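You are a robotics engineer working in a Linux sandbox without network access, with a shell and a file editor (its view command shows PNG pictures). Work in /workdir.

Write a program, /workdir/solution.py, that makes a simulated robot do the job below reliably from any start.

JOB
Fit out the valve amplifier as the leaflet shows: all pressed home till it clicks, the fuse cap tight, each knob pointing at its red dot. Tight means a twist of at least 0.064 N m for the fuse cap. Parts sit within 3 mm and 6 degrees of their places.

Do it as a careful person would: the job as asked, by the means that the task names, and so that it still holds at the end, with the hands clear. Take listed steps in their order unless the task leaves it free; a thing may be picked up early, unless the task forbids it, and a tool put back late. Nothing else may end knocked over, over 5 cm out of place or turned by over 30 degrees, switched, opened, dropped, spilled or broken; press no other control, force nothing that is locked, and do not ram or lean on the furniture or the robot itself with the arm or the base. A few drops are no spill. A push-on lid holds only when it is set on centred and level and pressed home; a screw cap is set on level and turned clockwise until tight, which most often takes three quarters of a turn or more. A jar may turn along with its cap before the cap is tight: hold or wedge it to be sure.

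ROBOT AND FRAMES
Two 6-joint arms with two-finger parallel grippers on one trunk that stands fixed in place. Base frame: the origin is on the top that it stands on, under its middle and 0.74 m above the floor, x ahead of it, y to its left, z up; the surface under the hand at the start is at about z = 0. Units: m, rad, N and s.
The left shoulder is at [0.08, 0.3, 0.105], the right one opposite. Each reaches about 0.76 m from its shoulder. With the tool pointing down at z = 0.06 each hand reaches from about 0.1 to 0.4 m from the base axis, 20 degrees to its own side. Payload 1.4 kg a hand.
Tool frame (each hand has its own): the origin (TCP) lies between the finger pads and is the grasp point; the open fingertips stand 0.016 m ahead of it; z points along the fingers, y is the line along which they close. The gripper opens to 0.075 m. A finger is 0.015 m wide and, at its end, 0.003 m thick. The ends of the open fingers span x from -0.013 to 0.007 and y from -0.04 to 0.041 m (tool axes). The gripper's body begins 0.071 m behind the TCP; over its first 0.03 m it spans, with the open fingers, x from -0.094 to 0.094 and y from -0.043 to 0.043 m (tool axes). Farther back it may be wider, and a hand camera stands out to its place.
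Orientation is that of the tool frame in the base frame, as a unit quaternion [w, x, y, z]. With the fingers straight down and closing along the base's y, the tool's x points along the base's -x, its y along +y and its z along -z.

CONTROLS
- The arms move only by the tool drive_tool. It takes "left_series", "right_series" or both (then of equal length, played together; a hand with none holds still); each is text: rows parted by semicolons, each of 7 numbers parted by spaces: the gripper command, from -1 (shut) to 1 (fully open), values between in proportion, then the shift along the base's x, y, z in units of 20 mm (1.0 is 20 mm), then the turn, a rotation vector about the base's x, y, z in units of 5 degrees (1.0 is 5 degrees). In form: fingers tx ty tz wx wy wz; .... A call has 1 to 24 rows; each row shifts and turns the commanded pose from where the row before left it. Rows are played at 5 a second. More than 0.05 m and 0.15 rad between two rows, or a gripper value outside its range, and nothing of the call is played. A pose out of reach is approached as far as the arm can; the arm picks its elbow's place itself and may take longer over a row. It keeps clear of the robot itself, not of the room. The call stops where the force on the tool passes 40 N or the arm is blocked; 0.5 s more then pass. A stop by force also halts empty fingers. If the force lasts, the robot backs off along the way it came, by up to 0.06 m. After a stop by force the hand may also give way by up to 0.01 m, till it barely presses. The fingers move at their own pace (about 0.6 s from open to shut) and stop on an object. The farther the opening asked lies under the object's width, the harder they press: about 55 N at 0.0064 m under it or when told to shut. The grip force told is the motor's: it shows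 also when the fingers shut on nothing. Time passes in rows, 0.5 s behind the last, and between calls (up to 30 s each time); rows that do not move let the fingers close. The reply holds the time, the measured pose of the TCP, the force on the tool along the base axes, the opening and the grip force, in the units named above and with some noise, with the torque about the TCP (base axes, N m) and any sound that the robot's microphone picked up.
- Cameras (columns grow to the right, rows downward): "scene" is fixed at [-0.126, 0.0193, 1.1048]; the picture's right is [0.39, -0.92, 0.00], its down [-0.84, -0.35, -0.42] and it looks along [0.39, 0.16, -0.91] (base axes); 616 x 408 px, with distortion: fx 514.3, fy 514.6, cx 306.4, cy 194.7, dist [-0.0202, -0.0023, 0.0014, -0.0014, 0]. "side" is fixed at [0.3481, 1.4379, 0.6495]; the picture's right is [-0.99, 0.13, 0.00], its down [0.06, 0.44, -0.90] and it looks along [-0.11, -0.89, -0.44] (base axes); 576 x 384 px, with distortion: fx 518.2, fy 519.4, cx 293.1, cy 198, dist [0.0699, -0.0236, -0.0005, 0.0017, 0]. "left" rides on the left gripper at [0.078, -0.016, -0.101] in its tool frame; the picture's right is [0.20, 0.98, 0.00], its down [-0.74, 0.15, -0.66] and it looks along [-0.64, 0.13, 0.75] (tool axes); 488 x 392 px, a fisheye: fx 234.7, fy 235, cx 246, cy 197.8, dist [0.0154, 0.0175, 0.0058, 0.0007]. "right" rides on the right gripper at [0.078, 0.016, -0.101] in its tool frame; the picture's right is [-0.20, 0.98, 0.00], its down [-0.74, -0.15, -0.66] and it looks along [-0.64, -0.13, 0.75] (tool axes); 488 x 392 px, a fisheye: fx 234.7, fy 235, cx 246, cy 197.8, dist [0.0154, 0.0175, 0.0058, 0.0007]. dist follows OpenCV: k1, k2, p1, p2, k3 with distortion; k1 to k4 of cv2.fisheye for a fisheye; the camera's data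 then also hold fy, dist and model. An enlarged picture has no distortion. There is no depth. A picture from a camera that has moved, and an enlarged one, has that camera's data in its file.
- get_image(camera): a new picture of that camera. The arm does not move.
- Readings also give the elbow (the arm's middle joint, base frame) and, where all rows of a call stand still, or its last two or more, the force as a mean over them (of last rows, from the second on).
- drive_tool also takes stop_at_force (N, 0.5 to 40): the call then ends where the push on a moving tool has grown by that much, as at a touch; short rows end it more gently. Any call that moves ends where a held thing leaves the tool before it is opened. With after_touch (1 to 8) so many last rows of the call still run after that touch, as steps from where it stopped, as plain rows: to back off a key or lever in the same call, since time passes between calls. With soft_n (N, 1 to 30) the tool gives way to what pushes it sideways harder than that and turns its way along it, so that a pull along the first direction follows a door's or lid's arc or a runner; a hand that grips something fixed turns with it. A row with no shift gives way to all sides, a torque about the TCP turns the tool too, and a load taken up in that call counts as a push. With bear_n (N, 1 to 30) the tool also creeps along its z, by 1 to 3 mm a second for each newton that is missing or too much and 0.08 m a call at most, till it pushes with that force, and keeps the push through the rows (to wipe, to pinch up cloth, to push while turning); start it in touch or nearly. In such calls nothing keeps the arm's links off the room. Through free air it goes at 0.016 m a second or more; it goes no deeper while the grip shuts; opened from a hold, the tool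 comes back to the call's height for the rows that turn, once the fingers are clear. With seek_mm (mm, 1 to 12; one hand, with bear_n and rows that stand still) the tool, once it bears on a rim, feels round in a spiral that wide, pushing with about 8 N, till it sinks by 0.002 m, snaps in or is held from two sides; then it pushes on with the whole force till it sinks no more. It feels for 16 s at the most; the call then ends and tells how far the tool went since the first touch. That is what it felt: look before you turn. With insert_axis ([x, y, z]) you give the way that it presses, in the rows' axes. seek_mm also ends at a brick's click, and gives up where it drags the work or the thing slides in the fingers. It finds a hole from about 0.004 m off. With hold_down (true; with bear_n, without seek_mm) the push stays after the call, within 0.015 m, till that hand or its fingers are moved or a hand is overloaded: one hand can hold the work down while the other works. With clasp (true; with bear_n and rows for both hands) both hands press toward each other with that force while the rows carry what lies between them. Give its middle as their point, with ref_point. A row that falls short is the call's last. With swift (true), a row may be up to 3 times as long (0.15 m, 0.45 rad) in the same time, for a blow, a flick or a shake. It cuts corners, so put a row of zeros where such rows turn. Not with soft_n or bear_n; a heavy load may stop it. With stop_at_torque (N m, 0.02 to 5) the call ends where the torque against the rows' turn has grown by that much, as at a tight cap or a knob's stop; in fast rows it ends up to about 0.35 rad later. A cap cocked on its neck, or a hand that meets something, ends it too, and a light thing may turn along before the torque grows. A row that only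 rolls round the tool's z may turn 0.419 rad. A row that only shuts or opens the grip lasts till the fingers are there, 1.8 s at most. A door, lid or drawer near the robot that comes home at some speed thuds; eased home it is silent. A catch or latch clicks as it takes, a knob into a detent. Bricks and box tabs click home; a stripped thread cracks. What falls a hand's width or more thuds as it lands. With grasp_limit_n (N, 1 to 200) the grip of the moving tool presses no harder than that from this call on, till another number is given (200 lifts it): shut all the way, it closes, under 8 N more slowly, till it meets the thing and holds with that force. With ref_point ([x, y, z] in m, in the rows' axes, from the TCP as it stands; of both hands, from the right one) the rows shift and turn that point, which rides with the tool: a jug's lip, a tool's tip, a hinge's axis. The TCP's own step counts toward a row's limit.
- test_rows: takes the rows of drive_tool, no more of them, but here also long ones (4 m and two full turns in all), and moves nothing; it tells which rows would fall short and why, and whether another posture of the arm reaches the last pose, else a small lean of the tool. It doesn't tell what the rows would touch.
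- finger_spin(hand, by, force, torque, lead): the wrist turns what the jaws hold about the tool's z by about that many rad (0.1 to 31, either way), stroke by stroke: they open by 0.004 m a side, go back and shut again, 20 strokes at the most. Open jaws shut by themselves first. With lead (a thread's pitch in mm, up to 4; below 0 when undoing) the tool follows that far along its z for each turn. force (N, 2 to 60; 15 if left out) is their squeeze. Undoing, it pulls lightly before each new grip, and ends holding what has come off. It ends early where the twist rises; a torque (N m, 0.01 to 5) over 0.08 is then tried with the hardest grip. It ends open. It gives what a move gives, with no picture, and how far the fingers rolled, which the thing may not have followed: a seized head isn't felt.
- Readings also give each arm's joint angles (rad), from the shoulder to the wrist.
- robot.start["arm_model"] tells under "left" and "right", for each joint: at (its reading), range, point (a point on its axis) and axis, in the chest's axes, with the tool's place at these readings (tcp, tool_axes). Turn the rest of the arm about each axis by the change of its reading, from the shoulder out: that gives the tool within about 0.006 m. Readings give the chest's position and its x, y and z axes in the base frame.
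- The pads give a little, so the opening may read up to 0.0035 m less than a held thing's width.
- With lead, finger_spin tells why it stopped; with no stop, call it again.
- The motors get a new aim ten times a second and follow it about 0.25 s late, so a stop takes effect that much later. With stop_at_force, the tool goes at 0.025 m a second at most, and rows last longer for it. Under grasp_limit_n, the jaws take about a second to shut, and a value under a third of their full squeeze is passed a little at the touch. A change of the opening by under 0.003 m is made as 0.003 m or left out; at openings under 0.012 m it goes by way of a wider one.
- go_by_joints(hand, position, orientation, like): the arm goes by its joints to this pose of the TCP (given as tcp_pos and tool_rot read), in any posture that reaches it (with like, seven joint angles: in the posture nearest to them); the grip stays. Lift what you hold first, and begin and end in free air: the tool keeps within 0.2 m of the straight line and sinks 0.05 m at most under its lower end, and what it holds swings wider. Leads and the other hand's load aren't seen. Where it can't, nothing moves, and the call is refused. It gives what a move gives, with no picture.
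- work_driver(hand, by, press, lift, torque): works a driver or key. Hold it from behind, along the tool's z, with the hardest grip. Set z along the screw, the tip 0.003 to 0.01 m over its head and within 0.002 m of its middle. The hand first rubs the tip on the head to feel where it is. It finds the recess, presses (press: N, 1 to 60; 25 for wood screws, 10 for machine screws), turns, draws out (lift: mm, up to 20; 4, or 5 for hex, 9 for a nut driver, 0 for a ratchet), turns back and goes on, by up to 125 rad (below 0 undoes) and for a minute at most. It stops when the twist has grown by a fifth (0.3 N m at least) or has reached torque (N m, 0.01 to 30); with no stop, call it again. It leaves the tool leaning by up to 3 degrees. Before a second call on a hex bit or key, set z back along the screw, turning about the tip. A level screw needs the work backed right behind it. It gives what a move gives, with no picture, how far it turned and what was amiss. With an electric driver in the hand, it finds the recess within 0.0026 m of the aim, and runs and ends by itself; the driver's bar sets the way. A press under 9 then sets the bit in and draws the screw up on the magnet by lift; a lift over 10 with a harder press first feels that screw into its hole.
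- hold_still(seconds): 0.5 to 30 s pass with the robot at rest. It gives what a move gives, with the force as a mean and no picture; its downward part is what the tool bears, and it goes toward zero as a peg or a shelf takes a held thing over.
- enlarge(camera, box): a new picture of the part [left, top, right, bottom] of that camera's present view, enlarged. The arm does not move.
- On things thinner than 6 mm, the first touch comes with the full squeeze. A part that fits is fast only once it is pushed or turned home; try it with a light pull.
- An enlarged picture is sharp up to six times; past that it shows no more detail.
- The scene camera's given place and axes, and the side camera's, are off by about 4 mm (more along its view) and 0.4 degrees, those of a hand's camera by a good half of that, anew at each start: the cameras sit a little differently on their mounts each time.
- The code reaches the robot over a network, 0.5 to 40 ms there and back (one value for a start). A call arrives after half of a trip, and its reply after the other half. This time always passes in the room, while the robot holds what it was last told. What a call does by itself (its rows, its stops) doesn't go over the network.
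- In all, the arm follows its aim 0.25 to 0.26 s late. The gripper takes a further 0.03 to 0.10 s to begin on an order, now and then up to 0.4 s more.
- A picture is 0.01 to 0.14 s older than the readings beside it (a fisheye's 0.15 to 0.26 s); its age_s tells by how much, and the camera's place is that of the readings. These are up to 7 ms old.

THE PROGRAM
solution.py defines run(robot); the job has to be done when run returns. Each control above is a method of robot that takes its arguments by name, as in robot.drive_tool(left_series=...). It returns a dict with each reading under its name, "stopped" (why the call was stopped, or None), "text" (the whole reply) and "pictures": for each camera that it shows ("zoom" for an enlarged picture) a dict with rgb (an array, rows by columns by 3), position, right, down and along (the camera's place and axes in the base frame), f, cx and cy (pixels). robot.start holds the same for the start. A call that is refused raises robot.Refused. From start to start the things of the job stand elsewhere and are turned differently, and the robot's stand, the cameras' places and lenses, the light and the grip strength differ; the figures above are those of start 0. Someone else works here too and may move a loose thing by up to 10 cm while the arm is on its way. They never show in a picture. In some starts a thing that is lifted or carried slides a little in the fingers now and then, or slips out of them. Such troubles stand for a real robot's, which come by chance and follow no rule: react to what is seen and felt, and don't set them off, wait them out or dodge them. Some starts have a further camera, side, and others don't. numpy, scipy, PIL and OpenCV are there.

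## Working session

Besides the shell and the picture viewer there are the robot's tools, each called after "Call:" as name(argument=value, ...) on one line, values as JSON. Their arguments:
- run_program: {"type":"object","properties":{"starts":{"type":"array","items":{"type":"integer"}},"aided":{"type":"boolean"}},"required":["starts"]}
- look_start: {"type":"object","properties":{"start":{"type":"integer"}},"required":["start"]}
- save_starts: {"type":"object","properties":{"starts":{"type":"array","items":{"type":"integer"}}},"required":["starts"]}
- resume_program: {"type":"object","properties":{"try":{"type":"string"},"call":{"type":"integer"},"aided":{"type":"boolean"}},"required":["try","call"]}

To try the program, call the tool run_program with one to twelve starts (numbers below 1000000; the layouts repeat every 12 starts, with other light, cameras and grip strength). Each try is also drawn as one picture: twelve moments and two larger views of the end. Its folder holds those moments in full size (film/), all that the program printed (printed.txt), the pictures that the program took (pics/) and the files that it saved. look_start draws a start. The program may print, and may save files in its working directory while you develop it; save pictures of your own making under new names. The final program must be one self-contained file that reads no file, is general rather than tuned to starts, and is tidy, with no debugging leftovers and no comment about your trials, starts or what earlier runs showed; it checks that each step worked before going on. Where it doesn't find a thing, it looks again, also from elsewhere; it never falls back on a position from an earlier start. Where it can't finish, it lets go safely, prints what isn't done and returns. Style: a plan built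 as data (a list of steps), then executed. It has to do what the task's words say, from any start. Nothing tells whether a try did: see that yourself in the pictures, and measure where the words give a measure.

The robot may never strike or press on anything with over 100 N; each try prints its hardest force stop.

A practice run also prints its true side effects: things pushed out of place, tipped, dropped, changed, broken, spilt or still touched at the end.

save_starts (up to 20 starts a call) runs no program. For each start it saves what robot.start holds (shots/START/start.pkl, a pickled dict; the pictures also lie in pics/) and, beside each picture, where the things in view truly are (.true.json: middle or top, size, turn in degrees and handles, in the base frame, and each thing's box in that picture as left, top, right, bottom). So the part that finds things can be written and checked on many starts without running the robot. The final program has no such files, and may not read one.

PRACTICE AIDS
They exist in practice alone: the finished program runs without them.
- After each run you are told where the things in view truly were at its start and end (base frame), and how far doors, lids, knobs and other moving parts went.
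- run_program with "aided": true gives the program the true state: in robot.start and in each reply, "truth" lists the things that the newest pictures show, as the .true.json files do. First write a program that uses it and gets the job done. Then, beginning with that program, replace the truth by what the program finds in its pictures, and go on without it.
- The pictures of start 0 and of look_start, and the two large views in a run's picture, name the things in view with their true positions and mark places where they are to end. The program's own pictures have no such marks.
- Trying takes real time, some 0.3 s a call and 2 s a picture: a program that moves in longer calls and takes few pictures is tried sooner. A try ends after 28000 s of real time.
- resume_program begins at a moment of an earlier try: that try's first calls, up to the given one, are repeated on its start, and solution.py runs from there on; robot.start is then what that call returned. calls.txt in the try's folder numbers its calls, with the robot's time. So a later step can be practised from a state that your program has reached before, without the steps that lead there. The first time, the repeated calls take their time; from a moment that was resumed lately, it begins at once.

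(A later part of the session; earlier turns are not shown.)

```bash
cd /workdir/dev; grep -n "watch fuse @" ../runs/029_start105/printed.txt | head -6 | cut -c1-140; grep -n "watch fuse @" ../runs/029_start106/printed.txt | head -6| cut -c1-140;  grep -n "watch fuse @" ../runs/029_start110/printed.txt | head -6| cut -c1-140; for s in 106 110; do grep -A2 -B8 "does not go down" ../runs/029_start$s/printed.txt | grep "push 2.5\|push 10" | cut -c1-100; grep "watch(.*fuse cost" ../runs/029_start$s/printed.txt | head -3 | sed 's/.*inhand//'; done
```

```text
512:       fit#199 watch fuse @728 share 0.57 n 120 step [0.5 0.6 0.4] [ 1.1 -0.8  0. ]
513:       fit#200 watch fuse @728 share 0.57 n 122 step [0.1 0.2 1.4] [ 1.5 -0.9 -0. ]
517:       fit#202 watch fuse @732 share 0.45 n 120 step [-0.3 -0.3  0.1] [-0.2  0.2 -0. ]
518:       fit#203 watch fuse @732 share 0.52 n 130 step [ 0.2  0.3 -0.5] [ 4.9 -3.  -0. ]
521:       fit#205 watch fuse @739 share 0.56 n 130 step [-0.1 -0.2  0.4] [-0.2  0.1 -0. ]
522:       fit#206 watch fuse @739 share 0.59 n 124 step [-1.  -1.2  3. ] [-4.1  2.5 -0. ]
561:       fit#217 watch fuse @793 share 0.59 n 112 step [1.5 0.5 0.5] [ 0.5 -1.1  0. ]
562:       fit#218 watch fuse @793 share 0.66 n 120 step [1.8 0.6 0.2] [ 2.1 -7.   0. ]
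566:       fit#220 watch fuse @797 share 0.54 n 122 step [-0.2  0.1  0.1] [ 0.1  0.1 -0. ]
567:       fit#221 watch fuse @797 share 0.55 n 122 step [-0.4 -0.   0.6] [ 0.1 -0.  -0. ]
570:       fit#223 watch fuse @801 share 0.59 n 122 step [-0.   0.1  0.1] [ 0.1  0.1 -0. ]
571:       fit#224 watch fuse @801 share 0.59 n 122 step [-0.   0.1  0.1] [ 0.1  0.1 -0. ]
496:       fit#193 watch fuse @710 share 0.51 n 96 step [0.  0.5 0.2] [ 0.8  0.2 -0. ]
497:       fit#194 watch fuse @710 share 0.50 n 94 step [ 0.3 -0.1  1.4] [ 1.1  0.5 -0. ]
501:       fit#196 watch fuse @714 share 0.53 n 94 step [0.3 0.1 0.1] [ 0.2 -0.1 -0. ]
502:       fit#197 watch fuse @714 share 0.53 n 106 step [0.2 0.1 0.6] [ 6.   3.3 -0. ]
505:       fit#199 watch fuse @720 share 0.55 n 124 step [ 1.2 -2.4 -1.8] [-0.5 -0.2  0. ]
506:       fit#200 watch fuse @720 share 0.55 n 124 step [ 1.  -2.  -2.7] [-0.5 -0.3  0. ]
     push 2.5 @816 [ 0.2 -0.2  6.4] tilt [0.8 0.4] yaw -149.7 F [-0.04, 0.4, 3.38]
     push 10 @819 [ 0.6 -1.1  5.2] tilt [1.2 0.4] yaw -149.6 F [-1.06, 0.59, 8.67]
     push 2.5 @850 [-0.   0.4  5.5] tilt [-0.4 -0.3] yaw -15.1 F [0.48, 0.11, 3.33]
     push 10 @853 [-0.3  1.5  3.4] tilt [-0.7 -0.2] yaw -15.2 F [-0.83, -0.89, 7.78]
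 [1.8 0.6 0.2] [ 2.1 -7.   0. ] w 5.2
 [-0.2 -0.1  0.1] [-0.1  0.1 -0. ] w 5.2 TRUE [ 0.5 -0.3] z 33 tilt 7 yaw -150
 [-0.1 -0.1  0.1] [-0.1  0.1 -0. ] w 5.2 TRUE [-1.5 -0.5] z 22 tilt 7 yaw -150
     push 2.5 @727 [-1.1 -0.1 16.1] tilt [-0.2  0.7] yaw 134.8 F [-1.12, 0.19, 1.7]
     push 10 @730 [-1.7  0.  14.4] tilt [-0.2  1. ] yaw 135.1 F [-0.69, 0.65, 10.15]
 [0.  0.5 0.2] [ 0.8  0.2 -0. ] w 5.0
 [ 0.  -0.   0.1] [ 0.1  0.  -0. ] w 5.0 TRUE [-1.9  0.2] z 37 tilt 1 yaw 135
 [ 0.9 -2.6 -1.7] [-0.5  0.1 -0. ] w 5.0 TRUE [ 0.2 -0.5] z 23 tilt 1 yaw 135
```

```bash
cd /workdir; ls; wc -l src/*.py; cat mk.sh; ls runs | tail -30
```

```text
__pycache__
dev
mk.sh
pics
runs
shots
solution.py
src
start0
   126 src/a_geometry.py
   148 src/b_shape.py
   246 src/c_vision.py
   188 src/d_models.py
   133 src/e_kinematics.py
   175 src/f_arm.py
   208 src/g_bench.py
   318 src/h1_find.py
   389 src/h2_handle.py
   277 src/i_work.py
  2208 total
#!/bin/sh
cd /workdir; cat src/[a-y]*.py dev/hooks.py "$@" > solution.py; python -m py_compile solution.py
024_start57
024_start58
024_start59
025_start60
025_start62
026_start61
026_start63
026_start64
026_start67
026_start68
026_start69
027_start100
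027_start101
027_start102
028_start72
028_start74
028_start79
028_start81
029_start103
029_start104
029_start105
029_start106
029_start107
029_start108
029_start109
029_start110
029_start111
029_start112
029_start113
029_start114
```

```bash
cd /workdir; cat src/i_work.py
```

```text
# ---------------------------------------------------------------- the job

STRONGEST_PUSH = 37
TIGHT = 0.064
RUNNING_GRIP = 35
STROKE = np.arange(16) * 5 * DEG
AWKWARD = 7
CLEAR_HEIGHT = 0.23
PATIENCE = 4000


class Fitter(Handler):
    """The robot as it fits the amplifier out."""

    def __init__(self, robot):
        super().__init__(robot)
        self.tries_left, self.planned = 0, []

    def press(self, way):
        """Pushes a part in, harder and harder, until it clicks."""
        if way.part.kind is KNOB:
            for _ in range(2):
                self.watch(way)
                self.push(way, LIGHT)
        force = LIGHT
        while not way.arm.clicked and force < STRONGEST_PUSH:
            force = min(force + 2, STRONGEST_PUSH)
            try:
                self.push(way, force)
            except Failure:
                break
        self.push(way, force / 2)
        if not way.arm.clicked:
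            raise Failure(f"the {way.part.kind.name} does not click home")

    def drop_in(self, way):
        """Sees to it that a part that slides in freely is all the way down."""
        for force in (4, 7, 10, 5):
            self.push(way, force)
        if self.offset(way)[2] > 0.003:
            raise Failure(f"the {way.part.kind.name} does not go down")

    def start_thread(self, way):
        """Gives the cap as much of a first stroke as the hand has room for."""
        self.push(way, 4)
        if self.offset(way)[2] > 0.002:
            raise Failure("the fuse cap does not go onto its neck")
        tools = np.array([self.aim(way, 0, -angle) for angle in STROKE])
        cost = rate(way.arm, tools, (0, 0.03), way.part.kind.width + PLAY, self.bench.obstacles(way.arm))
        room = np.argmin(np.r_[cost < cost[0] + 4, False])
        if room:
            way.arm.lean(tools[:room], LIGHT)

    def wrench(self, place):
        """The best arm and hold for turning the cap through whole strokes."""
        cap, options = next(part for part in self.bench.parts if part.kind is CAP), []
        holds = top_holds(CAP)
        for arm in self.arms:
            cost = rate(arm, self.bench.pose_of(place) @ holds.reshape(-1, 4, 4), (0, 0.03), CAP.width + PLAY,
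                        self.bench.obstacles(arm, [cap]), self.bench.landmarks(CHASSIS), 3).reshape(holds.shape[:2])
            cost = np.max([np.roll(cost, k, 0) for k in range(round(STROKE[-1] / YAWS[1]) + 1)], 0)
            cost += 20 * np.arccos(-holds[..., 2, 2].clip(-1, 1)) ** 2
            hold = holds[np.unravel_index(np.argmin(cost), cost.shape)]
            options.append(Way(cost.min(), arm, cap, hold, place, hold))
        way = min(options, key=lambda option: option.cost)
        if not np.isfinite(way.cost):
            raise Failure("there is no room to turn the fuse cap")
        return way

    def tighten(self, step):
        """Turns the cap clockwise, stroke by stroke, until it stops, and then draws it tight."""
        def tool(angle=0.0):
            return self.bench.pose_of(step.place) @ flat(0, 0, -angle) @ way.grasp

        def go_to(height):
            self.confirm(arm, CHASSIS, [arm.camera.wide()])
            arm.reach(above(tool(), height), tries=3)

        def take_hold(force):
            arm.reach(tool(), tries=2)
            go_to(0)
            arm.set_opening(0, grasp_limit_n=force)
            arm.wait(3)
            if abs(arm.width - CAP.width) > 0.004:
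                raise Failure("the fingers missed the fuse cap")

        def twist_through(angles, force=LIGHT):
            arm.lean([tool(angle) for angle in angles], force)
            return arm.mean_torque(6)

        def let_go():
            arm.relax()
            arm.set_opening(CAP.width + PLAY)

        way = self.wrench(step.place)
        arm, top = way.arm, clear_top(CAP, step.place.pose, way.grasp) + 0.005
        arm.opening = CAP.width + PLAY
        self.approach(arm, above(tool(), top))
        arm.wait()
        self.confirm(arm, CHASSIS, [arm.camera.wide()])
        self.travel(arm, arm.posture_for(above(tool(), top)))
        for height in (top - 0.008, 0):
            arm.wait()
            go_to(height)
        idle = twist_through(STROKE, 0)
        for _ in range(24):
            take_hold(RUNNING_GRIP)
            stopped = twist_through(STROKE) > idle + 0.06
            let_go()
            if stopped:
                take_hold(HARDEST_GRIP)
                tight = any(twist_through([angle]) > idle + TIGHT + 0.04 for angle in np.arange(1, 9) * DEG)
                let_go()
                if tight:
                    way.part.pose = step.place.pose
                    arm.rise(top)
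                    return True
        raise Failure("the fuse cap does not get tight")

    def inspect(self, way):
        """Checks that the part sits at its place, now that the hand has let go."""
        arm, part = way.arm, way.part
        pictures = self.pictures(arm, part)
        self.confirm(arm, CHASSIS, pictures, [part])
        there, miss = self.bench.gauge(arm, part, pictures)
        if not there:
            self.bench.lose(part)
            raise Failure(f"the {part.kind.name} is not at its place")
        if norm(miss[:3]) > 2.8 * MM or norm(miss[3:6 if part.kind is KNOB else 5]) > 4.5 * DEG:
            part.pose = part.pose @ nudge(miss)
            raise Failure(f"the {part.kind.name} does not sit right")

    def fit(self, part, step):
        way = self.bring(part, [step.place])
        way.arm.clicked = False
        self.enter(way)
        step.finish(self, way)
        self.release(way)
        self.inspect(way)
        part.fitted = True

    def put_down(self, part, goal=None):
        """Sets a held part down as planned, or else handy for its goal, or else wherever it can be."""
        for find_places in (lambda: self.planned, lambda: self.stopovers(part, goal) if goal else [],
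                            lambda: self.homes(part), lambda: self.beds(part), lambda: self.beds(part, 0)):
            places = find_places()
            if self.best_way([part], places):
                break
        way = self.bring(part, places)
        self.enter(way)
        self.release(way)

    def fetch(self, parts, goal):
        """Takes the handiest part: for fitting it if that can be done well, else for setting it down handier."""
        standing = [part for part in parts if stands(self.bench.pose_of(part))]
        parts = [part for part in parts if part.times_taken][:1] or standing or parts[:1]
        upright = parts[0] in standing
        places = [goal] if upright else self.stopovers(parts[0], goal)
        way = self.choose(parts, places)
        for part in parts:
            if way is None or way.cost > AWKWARD * (1 + part.times_taken + (not upright)):
                others = self.stopovers(part, goal) if upright else self.onward(part, self.beds(part), places)
                other = self.choose([part], others)
                if other and (way is None or other.cost < way.cost):
                    way, places = other, others
        if way is None:
            return self.sweep(parts[0])
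        self.tries_left, self.planned = (2, []) if way.place is goal else (0, places)
        self.take(way, places)

    def install(self, step):
        """Makes the next move toward fitting one more part, and tells whether it is fitted."""
        held = [part for part in self.bench.parts if part.parent in self.arms]
        if held and self.tries_left:
            self.tries_left -= 1
            self.fit(held[0], step)
            return True
        if held:
            self.put_down(held[0], step.place)
        elif self.bench.parts_on(None):
            self.hunt(self.bench.parts_on(None)[0])
        else:
            self.fetch([part for part in self.bench.parts if part.kind is step.kind and not part.fitted], step.place)
        return False

    def back_off(self):
        """After a mishap, takes the load off each hand and lifts it clear, with whatever it still holds."""
        for arm in self.arms:
            low = arm.tool[2, 3] < CLEAR_HEIGHT - 0.01
            if low:
                arm.shunned.append(arm.q)
            if low or self.bench.parts_on(arm):
                arm.relax()
                if not (self.bench.parts_on(arm) and self.check_grip(arm)):
                    arm.set_opening(max(arm.opening, arm.width + PLAY * (arm.opening == 0)))
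            if low:
                arm.rise(min(0.07, CLEAR_HEIGHT - arm.tool[2, 3]), pace=0.005)

    def carry_out(self, step):
        """Works at a step, through mishaps, until it is done, and tells whether it is."""
        mishaps, stuck, self.memory = 0, False, None
        deadline = self.clock() + PATIENCE
        for arm in self.arms:
            arm.shunned.clear()
        while mishaps < 15 and self.clock() < deadline:
            try:
                if stuck:
                    stuck = False
                    self.back_off()
                self.memory = self.memory or self.overview()
                if self.doubts:
                    self.look_over(self.doubts[0])
                    del self.doubts[0]
                elif step.action(self, step):
                    return True
            except (Failure, self.robot.Refused) as trouble:
                print(f"{step.label}: {trouble}")
                mishaps, stuck = mishaps + (5 if isinstance(trouble, Missing) else 1), True
        return False

    def let_go(self, part):
        """Lowers a held part as far as there is room under it and lets go of it there."""
        arm = part.parent
        tools = above(arm.tool, -np.arange(0, 0.4, 0.003))
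        postures = arm.posture_for(tools)
        free = np.minimum(clearances(arm, postures, self.outline(arm), self.bench.obstacles(arm)).min(1), slack(postures)) > 0
        arm.slide(tools[np.argmin(np.r_[free[1:], False])], pace=0.005)
        arm.set_opening(arm.width + PLAY)
        self.bench.lose(part)
        arm.rise(0.1)

    def withdraw(self):
        """Lifts the hands clear, puts down whatever is still held and takes both arms out of the way."""
        for get_rid in (self.put_down, self.put_down, self.let_go, self.let_go):
            try:
                self.back_off()
                for part in [part for part in self.bench.parts if part.parent in self.arms]:
                    get_rid(part)
                return self.park()
            except (Failure, self.robot.Refused) as trouble:
                print(trouble)


def seat(spot, level, entry, catch=None, lead=0.0, force=30):
    """A place on the chassis, given in mm."""
    return Place(CHASSIS, shift(*np.array([*spot, level]) * MM), entry * MM, (catch or entry) * MM, lead * MM, force)


Step = namedtuple("Step", "label kind place finish action", defaults=(Fitter.install,))
PLAN = [
    Step("rectifier valve", RECTIFIER, seat(OCTAL_SOCKETS[2], 11.05, 10, lead=0.8), Fitter.press),
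    Step("middle output valve", OUTPUT, seat(OCTAL_SOCKETS[1], 11.05, 10, lead=0.8), Fitter.press),
    Step("left output valve", OUTPUT, seat(OCTAL_SOCKETS[0], 11.05, 10, lead=0.8), Fitter.press),
    Step("inner preamp valve", PREAMP, seat(NOVAL_SOCKETS[1], 11.34, 7, lead=0.8), Fitter.press),
    Step("outer preamp valve", PREAMP, seat(NOVAL_SOCKETS[0], 11.34, 7, lead=0.8), Fitter.press),
    Step("inner shield", SHIELD, seat(NOVAL_SOCKETS[1], 1.7, 60, catch=9.6), Fitter.press),
    Step("outer shield", SHIELD, seat(NOVAL_SOCKETS[0], 1.7, 60, catch=9.6), Fitter.press),
    Step("fuse", FUSE, seat(FUSE_HOLDER, 2.2, 18.2, force=6), Fitter.drop_in),
    Step("fuse cap", CAP, seat(FUSE_HOLDER, 18, 2.4, force=3), Fitter.start_thread),
    Step("tightening the fuse cap", CAP, seat(FUSE_HOLDER, 13.5, 0), None, Fitter.tighten),
    Step("pilot lens", LENS, seat(LAMP, 2.65, 8.4), Fitter.press),
    Step("left knob", KNOB, seat(SHAFTS[0], 2.64, 11), Fitter.press),
    Step("middle knob", KNOB, seat(SHAFTS[1], 2.64, 11), Fitter.press),
    Step("right knob", KNOB, seat(SHAFTS[2], 2.64, 11), Fitter.press),
]


def run(robot):
    fitter, remaining = Fitter(robot), list(PLAN)
    try:
        fitter.survey()
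        while remaining and fitter.carry_out(remaining[0]):
            del remaining[0]
    except (Failure, robot.Refused) as trouble:
        print(trouble)
    fitter.withdraw()
    print("Not done: " + ", ".join(step.label for step in remaining) if remaining else "The amplifier is fitted out.")
```

```bash
cd /workdir; cat src/h2_handle.py
```

```text
# ---------------------------------------------------------------- handling parts

# Where a part is to go. It first meets something at the height entry above there, and has to find
# its way in at the height catch, unless it is within lead of the axis. It may take about this force.
Place = namedtuple("Place", "parent pose entry catch lead force cost", defaults=(0.0, 0.0, 0.0, 0.0, 0.0))
Grasps = namedtuple("Grasps", "holds span play cost")
Way = namedtuple("Way", "cost arm part grasp place setting span play", defaults=(None,) * 7)
PLAY = 0.014
APPROACH = 0.06
LIGHT = 2.0
HARDEST_GRIP = 200
IN_HAND = spread_of((1.2, 0.3, 1.2), (0.4, 2, 0.4))
SLID = spread_of((5, 0.3, 5), (0.4, 8, 0.4))
SPINS = frame(turn(2, YAWS))[:, None]


def stands(pose):
    return tilt_of(pose) < 30 * DEG


def top_holds(part_kind):
    return SPINS @ frame(pointing(0, np.arange(-30, 31, 10) * DEG), (0, 0, part_kind.hold))


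def tips_at(point, R):
    """Tool poses with these axes whose fingertips' lower corners are level with a point and astride it."""
    corners = np.c_[-5.5 * np.tanh(6 * R[:, 2, 0]), np.zeros(len(R)), np.full(len(R), 16)] * MM
    return frame(R, point - np.einsum("nij,nj->ni", R, corners))


def low_holds(part_kind, pose, levels, heading, leans, spare=0.0):
    """Holds at these levels of a fallen part, with the fingertips well below its axis yet clear of the ground."""
    R = pointing(heading + np.arctan2(pose[1, 2], pose[0, 2]) + np.array([[0], [np.pi]]), leans * DEG).reshape(-1, 3, 3)
    lowest = skin(part_kind, pose)[:, 2].min()
    ground = LEVELS[LEVELS < lowest + 0.006].max(initial=lowest) + min(3 * MM, 0.4 * part_kind.radius) + spare
    holds = inv(pose) @ np.concatenate([tips_at(np.r_[point[:2], max(point[2] - 0.012, ground)], R)
                                        for point in apply(pose, np.outer(levels, UP))])
    ends = [((end * UP - holds[:, :3, 3]) * holds[:, :3, 2]).sum(1) for end in (part_kind.low, part_kind.high)]
    return holds[np.min(ends, 0) > -0.05]


def grasps(part_kind, pose):
    """The sets of the tool's poses on a part that are worth trying. Within a column they differ by a spin about its axis."""
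    if stands(pose):
        return [Grasps(top_holds(part_kind), part_kind.width, PLAY, 0), Grasps(top_holds(part_kind), part_kind.width, PLAY / 2, 6)]
    span, leans, lying = 2 * part_kind.radius, np.arange(-55, 56, 5), tilt_of(pose) < 150 * DEG
    holds = (SPINS[:1] if lying else SPINS) @ low_holds(part_kind, pose, part_kind.waists, 0, leans)
    found = [Grasps(holds, span, PLAY, 0), Grasps(holds, span, PLAY / 2, 4)]
    if lying and part_kind is not FUSE:
        rolled = low_holds(part_kind, pose, part_kind.waists, 0, leans, (span + PLAY / 2) / 2 * np.sin(YAWS[1]))
        found.append(Grasps(SPINS[[1, -1]] @ rolled, span, PLAY / 2, 5))
    if abs(pose[2, 2]) < 0.25 and part_kind.low == 0:
        endwise = low_holds(part_kind, pose, [part_kind.high / 2], np.pi / 2, leans[1::2])
        found.append(Grasps(endwise[None], part_kind.high, min(PLAY, OPEN - part_kind.high), 2))
    return found


def clear_top(part_kind, pose, hold):
    """How far the hand must rise from a hold for the fingertips to stand well above the part."""
    return 0.028 + skin(part_kind, pose)[:, 2].max() - (pose @ hold)[..., 2, 3]


def centred(part_kind, pose):
    """A held part's pose, squared up and midway between the fingers."""
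    axis, centre = pose[:3, 2], (pose @ middle(part_kind))[:3, 3]
    square = unit(axis * ((0, 1, 0) if abs(axis[1]) > 0.7 else (1, 0, 1)))
    return frame(swing(axis, square) @ pose[:3, :3], centre * (1, 0, 1)) @ inv(middle(part_kind))


def keyed(part, place):
    return part.kind is KNOB and place.parent is not TABLE


class Handler(Scout):
    """The robot as it picks parts up and sets them down."""

    def takings(self, arm, part, solids):
        """The sets of grasps by which an arm may take a part, each grasp with its cost."""
        if part.parent is arm:
            yield Grasps(inv(part.pose)[None, None], part.span, PLAY, np.zeros((1, 1)))
        elif part.parent not in self.arms:
            pose = self.bench.pose_of(part)
            for holds, span, play, extra in grasps(part.kind, pose):
                tools, top = (pose @ holds).reshape(-1, 4, 4), clear_top(part.kind, pose, holds).ravel()
                cost = rate(arm, tools, (0, top / 2, top), span + play, solids, self.bench.landmarks(part.parent))
                cost += extra + 3 * np.arccos(-tools[:, 2, 2].clip(-1, 1)) ** 2
                yield Grasps(holds, span, play, cost.reshape(holds.shape[:2]))

    def best_way(self, parts, places):
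        """The best arm, part, grasp, place and setting-down there; None if there is none."""
        bench, best = self.bench, Way(np.inf)
        for arm, part in itertools.product(self.arms, parts):
            solids = bench.obstacles(arm, [part])
            for (holds, span, play, taking), place in itertools.product(self.takings(arm, part, solids), places):
                goal, fixed = bench.pose_of(place), keyed(part, place)
                settings = holds if fixed else SPINS @ holds[0]
                cost = place.cost + np.broadcast_to(taking if fixed else taking.min(0), settings.shape[:2])
                cost[(cost >= best.cost) | (abs((goal @ settings)[..., 2, 1]) > 0.14)] = np.inf
                worth = np.isfinite(cost)
                if worth.any():
                    top = np.maximum(place.entry + 0.015, clear_top(part.kind, goal, settings[worth]))
                    cost[worth] += rate(arm, goal @ settings[worth], (0, place.entry, top), span + PLAY, solids,
                                        None if place.parent is TABLE else bench.landmarks(place.parent), place.force)
                j, k = np.unravel_index(np.argmin(cost), cost.shape)
                if cost[j, k] < best.cost:
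                    grasp = holds[j if fixed else np.argmin(taking[:, k]), k]
                    best = Way(cost[j, k], arm, part, grasp, place, settings[j, k], span, play)
        return best if best.arm else None

    def choose(self, parts, places):
        """The best way that the controller allows, if a few tries find one."""
        for _ in range(10):
            way = self.best_way(parts, places)
            if way is None:
                return None
            arm = way.arm
            ends = [(self.bench.pose_of(way.place) @ way.setting, way.place.force)]
            ends += [(self.bench.pose_of(way.part) @ way.grasp, 0)] * (way.part.parent is not arm)
            barred = [q for q, force in ((arm.posture_for(tool), force) for tool, force in ends)
                      if not arm.allows(pushing(q, force))]
            if not barred:
                break
            arm.shunned += barred
        return way

    def approach(self, arm, tool):
        """Goes to about APPROACH above a tool pose, from where the hand can see whether the way down is free."""
        self.park(but=arm)
        postures = [arm.posture_for(above(tool, share * APPROACH)) for share in (1.0, 0.7, 0.4, 0.0)]
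        posture = next((q for q in postures if slack(q) > -0.12), None)
        if posture is None:
            raise Failure("a pose is out of reach")
        self.travel(arm, posture.clip(LOWEST + 0.04, HIGHEST - 0.04))

    def pictures(self, arm, part):
        """A wide picture and a close one of a part."""
        arm.wait()
        wide = arm.camera.wide()
        return [wide, arm.camera.close_up(wide, skin(part.kind, inv(arm.eye) @ self.bench.pose_of(part)))]

    def confirm(self, arm, body, pictures, but=()):
        if body is TABLE:
            self.bench.take_bearings(arm, pictures[0])
        elif not self.bench.sight(arm, body, pictures, but):
            self.doubts.append(body)
            raise Failure(f"the {body.name} is not where it was")

    def see_loose(self, arm, part):
        """Finds the part that is about to be taken."""
        bench, pictures = self.bench, self.pictures(arm, part)
        if part.parent in STANDS:
            self.confirm(arm, part.parent, pictures, [part])
            bench.single_out(part, bench.pose_of(part), (1.5 * MM, 1.5 * MM, 2 * DEG, 0, 0, 0))
        else:
            bench.take_bearings(arm, pictures[0])
            self.belief.loosen(self.belief.index[part.parent.name][:3], (0.5 * MM, 0.5 * MM, DEG))
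        if part.kind is KNOB and stands(bench.pose_of(part)):
            turned = pointer_turn(pictures[1], inv(arm.eye) @ bench.pose_of(part))
            self.belief.mean[self.belief.index[part.parent.name][2]] += turned * (abs(turned) > 15 * DEG)
        if not bench.sight(arm, part.parent, pictures[::-1]):
            bench.lose(part)
            self.doubts.append(min(STANDS, key=lambda body: norm(bench.pose(body)[:3, 3] - part.pose[:3, 3])))
            raise Failure(f"the {part.kind.name} is not where it was")

    def take(self, way, places):
        def tool(height):
            return above(bench.pose_of(part) @ way.grasp, height)

        arm, part, bench = way.arm, way.part, self.bench
        arm.opening = way.span + way.play
        self.approach(arm, tool(clear_top(part.kind, bench.pose_of(part), way.grasp)))
        self.see_loose(arm, part)
        way = self.choose([part], places)
        if way is None or way.arm is not arm:
            return
        arm.opening, part.span, top = way.span + way.play, way.span, clear_top(part.kind, bench.pose_of(part), way.grasp)
        self.travel(arm, arm.posture_for(tool(top + 0.004)))
        for height in (top - 0.008, 0.002, -0.0015 * (part.kind is FUSE and not stands(bench.pose_of(part)))):
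            self.see_loose(arm, part)
            if arm.reach(tool(height)) > 0.003:
                raise Failure(f"the hand does not get to the {part.kind.name}")
        arm.set_opening(0, grasp_limit_n=HARDEST_GRIP)
        arm.wait(2)
        bench.move(part, arm, centred(part.kind, inv(arm.tool) @ bench.pose_of(part)))
        if not self.check_grip(arm) or arm.width > max(part.span, 2 * part.kind.radius) + 0.002:
            bench.lose(part)
            arm.set_opening(part.span + PLAY)
            raise Failure(f"the fingers missed the {part.kind.name}")
        part.times_taken, part.times_found = part.times_taken + 1, 0
        arm.rise(0.015, pace=0.005)
        arm.rise(max(top - 0.015, 0.02))

    def check_grip(self, arm):
        """Tells whether the arm still has its part; if not, the part is lost and may have upset others."""
        part = self.bench.parts_on(arm)[0]
        if arm.width < min(part.kind.width, part.span) - 0.0045:
            self.bench.lose(part)
            self.doubts += [body for body in (BOARD, BLOCK) if self.bench.parts_on(body)
                            and norm(self.bench.pose(body)[:3, 3] - part.pose[:3, 3]) < 0.3]
        return part.parent is arm

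    def watch(self, way):
        """Finds the place and the held part in one view."""
        arm, part = way.arm, way.part
        pictures = self.pictures(arm, part)
        if not self.check_grip(arm):
            raise Failure(f"the {part.kind.name} slipped out")
        self.confirm(arm, way.place.parent, pictures)
        prior, covers = centred(part.kind, part.pose), self.bench.covers(arm.eye, arm, [part, *self.bench.bodies])
        carry, fits = carry_spread(inv(prior)), []
        for spread in (IN_HAND, SLID):
            spread = carry @ spread @ carry.T + spread_of((0, 0, 0), (0, 0, 4))
            fits.append(fit_shape(pictures[::-1], part.kind.shape, inv(arm.mount) @ prior, spread, covers))
        fit = fits[1] if fits[1].share > fits[0].share + 0.06 else fits[0]
        if fit.share > 0.25:
            part.pose = arm.mount @ fit.pose

    def aim(self, way, height, turned=0.0):
        """The tool pose that has the held part on its place's axis at this height."""
        goal, part = above(self.bench.pose_of(way.place), height) @ flat(0, 0, turned), way.part
        if keyed(part, way.place):
            return goal @ inv(part.pose)
        R = (goal @ way.setting)[:3, :3]
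        R = swing(R @ part.pose[:3, 2], goal[:3, 2]) @ R
        return frame(R, goal[:3, 3] - R @ part.pose[:3, 3])

    def offset(self, way):
        """How far the part's foot is from its place."""
        return self.bench.pose_of(way.part)[:3, 3] - self.bench.pose_of(way.place)[:3, 3]

    def bring(self, part, places):
        """Carries a held part to just above the best of the places and gives the way chosen."""
        for first in (True, False):
            way = self.choose([part], places)
            if way is None:
                raise Failure(f"the {part.kind.name} can't be set down as it is held")
            if first:
                self.approach(way.arm, self.aim(way, way.place.entry + 0.015))
            else:
                self.travel(way.arm, way.arm.posture_for(self.aim(way, way.place.entry + 0.015)))
            self.watch(way)
        way.arm.reach(self.aim(way, way.place.entry + 0.005))
        self.watch(way)
        if way.place.catch < way.place.entry:
            way.arm.reach(self.aim(way, way.place.entry + 0.002))
            way.arm.slide(self.aim(way, way.place.catch + 0.006), pace=0.004)
            self.watch(way)
        way.arm.reach(self.aim(way, way.place.catch + 0.003))
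        return way

    def push(self, way, force, trim=0.0, stir=0.0):
        """Aims the held part at its place's axis, as deep as it is now, and pushes it down with this force.

        A share (trim) of what it is off is made up for good; stir is the radius of a spiral that closes on the axis.
        Gives how far it sank.
        """
        off = self.offset(way)
        tool = self.aim(way, off[2])
        spiral = [shift(*(stir * k / 20 * np.array([np.cos(k), np.sin(k), 0]))) @ tool for k in range(20, 0, -1)]
        way.arm.lean((spiral if stir else []) + [tool], force, -trim * off * (1, 1, 0))
        return off[2] - self.offset(way)[2]

    def sink(self, way):
        """Lets the held part down until it bears lightly on something."""
        rests = 0
        while rests < 2 and self.offset(way)[2] > -0.006:
            sunk = self.push(way, LIGHT + 0.5 * rests, trim=0.5 * (rests == 0))
            rests = 0 if sunk > 0.7 * MM else rests + 1

    def enter(self, way):
        """Lets the held part down onto its place and feels round, pressing lightly, until it is in."""
        for count, stir in enumerate((0, 3, 4, 4, 5, 5, 6, 3, 4, 5, 6)):
            if stir and count % 2 == 0:
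                self.watch(way)
            if stir:
                self.push(way, LIGHT, trim=0.7, stir=stir * MM)
            self.sink(way)
            off = self.offset(way)
            if not way.place.catch or off[2] < way.place.catch - 1.7 * MM or norm(off[:2]) < way.place.lead:
                return
        raise Failure(f"the {way.part.kind.name} does not go in")

    def release(self, way):
        """Takes the load off the part, lets go of it and lifts the hand clear. On the table it may roll or rock."""
        arm, part, place = way.arm, way.part, way.place
        arm.relax()
        arm.set_opening(part.span + PLAY)
        arm.wait()
        self.bench.move(part, None if place.parent is TABLE else place.parent, place.pose)
        arm.rise(clear_top(part.kind, self.bench.pose_of(part), way.setting) + 0.03 * (place.parent is TABLE))

    def homes(self, part):
        """The free places in the stock where a part can stand."""
        places = []
        for other, body, *spot in STOCK:
            if other.low == part.kind.low and (other is FUSE) == (part.kind is FUSE):
                depth, pose = -part.kind.low - spot[2] * MM, shift(*np.array(spot) * MM)
                points = skin(part.kind, self.bench.pose(body) @ pose)
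                if self.bench.gap(np.maximum(points, (-np.inf, -np.inf, (TRAY + 3) * MM)), [part]).min() > 0:
                    yaws = YAWS[::6] if part.kind is KNOB else [0]
                    places += [Place(body, pose @ flat(0, 0, yaw), depth, depth, lead=MM) for yaw in yaws]
        return places

    def onward(self, part, places, next_places):
        """Those of the places from which a part can go on to one of the next places, each with the cost of that."""
        parent, pose, found = part.parent, part.pose, []
        for place in places:
            part.parent, part.pose = place.parent, place.pose
            way = self.best_way([part], next_places)
            found += [place._replace(cost=place.cost + way.cost)] if way else []
        part.parent, part.pose = parent, pose
        return sorted(found, key=lambda place: place.cost)

    def stopovers(self, part, goal):
        """Places where a part can stand on its way to a goal. A fallen one with a flat foot rights itself from a tilt."""
        if stands(self.bench.pose_of(part)) or part.kind.low or part.kind is FUSE:
            return self.onward(part, self.homes(part), [goal])
        return self.beds(part, 0.4 * np.arctan(2 * part.kind.radius / part.kind.high))

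    def bare_spots(self, part):
        """Spots of the table that are clear of all known things, and how cluttered each looks."""
        spots = np.array(list(itertools.product(np.arange(0.05, 0.46, 0.035), np.arange(-0.7, 0.71, 0.035), [0])))
        rings = np.concatenate([radius * turn(2, YAWS[::2])[:, 0] for radius in (0.02, 0.05, 0.08)])
        room = (0.015 + length(part.kind) / 2) * np.r_[turn(2, YAWS[::2])[:, 0], [(0, 0, 0)]] + 0.01 * UP
        spots = spots[self.bench.gap(spots[:, None] + room, [part]).min(1) > 0.005]
        tones = self.memory.sample(self.memory.project(apply(inv(self.memory.pose), spots[:, None] + rings)))
        return spots, (norm((tones - np.median(tones, (0, 1))) * (0.5, 1, 1)) > 0.33).mean(1)

    def beds(self, part, tilt=None):
        """Places on the table for a part at this tilt, or else lying, where the hand has room to come at it aslant."""
        start, headings = self.bench.pose_of(part)[:3, 3], YAWS[::2]
        if tilt is None:
            tilt = (105 if tilt_of(self.bench.pose_of(part)) > 135 * DEG else 90) * DEG
        arm = min(self.arms, key=lambda arm: norm(start - arm.base) * (part.parent is not arm))
        spots, clutter = self.bare_spots(part)
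        tools = frame(pointing(headings[:, None] + (0, np.pi), np.array([35, -35]) * DEG), spots[:, None, None] + 0.025 * UP)
        costs = rate(arm, tools.reshape(-1, 4, 4), (0, 0.05), part.kind.width + PLAY, self.bench.obstacles(arm, [part]))
        costs = costs.reshape(tools.shape[:3]).min(2).T + 5 * norm(spots - start) + 15 * clutter
        places = [Place(TABLE, flat(*spots[k, :2], heading + np.pi * (tilt > 1)) @ tipped(part.kind, tilt), cost=cost[k] / 2)
                  for heading, cost in zip(headings, costs) for k in np.argsort(cost)[:3] if cost[k] < np.inf]
        return sorted(places, key=lambda place: place.cost)

    def strokes(self, arm, part, way):
        """The strokes by which an arm's shut fingertips may push a part along a direction, as (cost, tool, length)."""
        bench, pose, radius = self.bench, self.bench.pose_of(part), part.kind.radius
        centre, points, others = (pose @ middle(part.kind))[:3, 3], skin(part.kind, pose), bench.obstacles(arm, [part])
        lengths = list(itertools.takewhile(lambda far: bench.room(part.kind, shift(*far * way) @ pose, [part]) > 0.7 * radius,
                                           np.arange(1, 11) * 0.015))
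        behind = np.r_[centre[:2], max(points[:, 2].min() + 0.004, centre[2] - 0.008)] + (((points - centre) @ way).min() - 0.012) * way
        R = pointing(YAWS[:, None], np.arange(-30, 31, 15) * DEG).reshape(-1, 3, 3)
        tools = np.concatenate([tips_at(behind + side * np.cross(UP, way), R) for side in (0, -0.5 * radius, 0.5 * radius)])
        costs = rate(arm, tools, (0, 0.02, 0.05), 0, bench.obstacles(arm)) if lengths else [np.inf]
        for far in lengths:
            good = np.flatnonzero(np.isfinite(costs))
            if len(good):
                costs[good] = np.maximum(costs[good], rate(arm, shift(*(far + 0.008) * way) @ tools[good], (0, 0.03), 0, others))
                yield costs.min() + 15 * far, tools[np.argmin(costs)], far

    def sweep(self, part):
        """Pushes a part that the fingers can't get round to where they can."""
        def tool(height):
            return above(bench.pose_of(part) @ hold, height)

        bench, best = self.bench, (np.inf,)
        start, pose = part.pose, bench.pose_of(part)
        for way, arm in itertools.product((bench.pose(CHASSIS)[:3, :3] @ turn(2, YAWS))[:, :, 0], self.arms):
            for cost, first, far in self.strokes(arm, part, way):
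                if cost < best[0]:
                    part.pose = start @ inv(pose) @ shift(*far * way) @ pose
                    cost += min(found.cost.min(initial=np.inf) for taker in self.arms
                                for found in self.takings(taker, part, bench.obstacles(taker, [part])))
                    part.pose = start
                    best = min(best, (cost, arm, inv(pose) @ first, (far + 0.008) * way), key=lambda option: option[0])
        if not np.isfinite(best[0]):
            raise Missing(f"the {part.kind.name} can't be reached")
        _, arm, hold, stroke = best
        arm.opening = 0
        self.approach(arm, tool(0.04))
        for height in (0.06, 0.03):
            arm.wait()
            bench.take_bearings(arm, arm.camera.wide())
            arm.reach(tool(height))
        arm.slide(tool(0), pace=0.004)
        arm.slide(shift(*stroke) @ tool(0), pace=0.004)
        bench.move(part, None, shift(*stroke) @ bench.pose_of(part))
        part.times_found = 0
        arm.rise(0.08)
```

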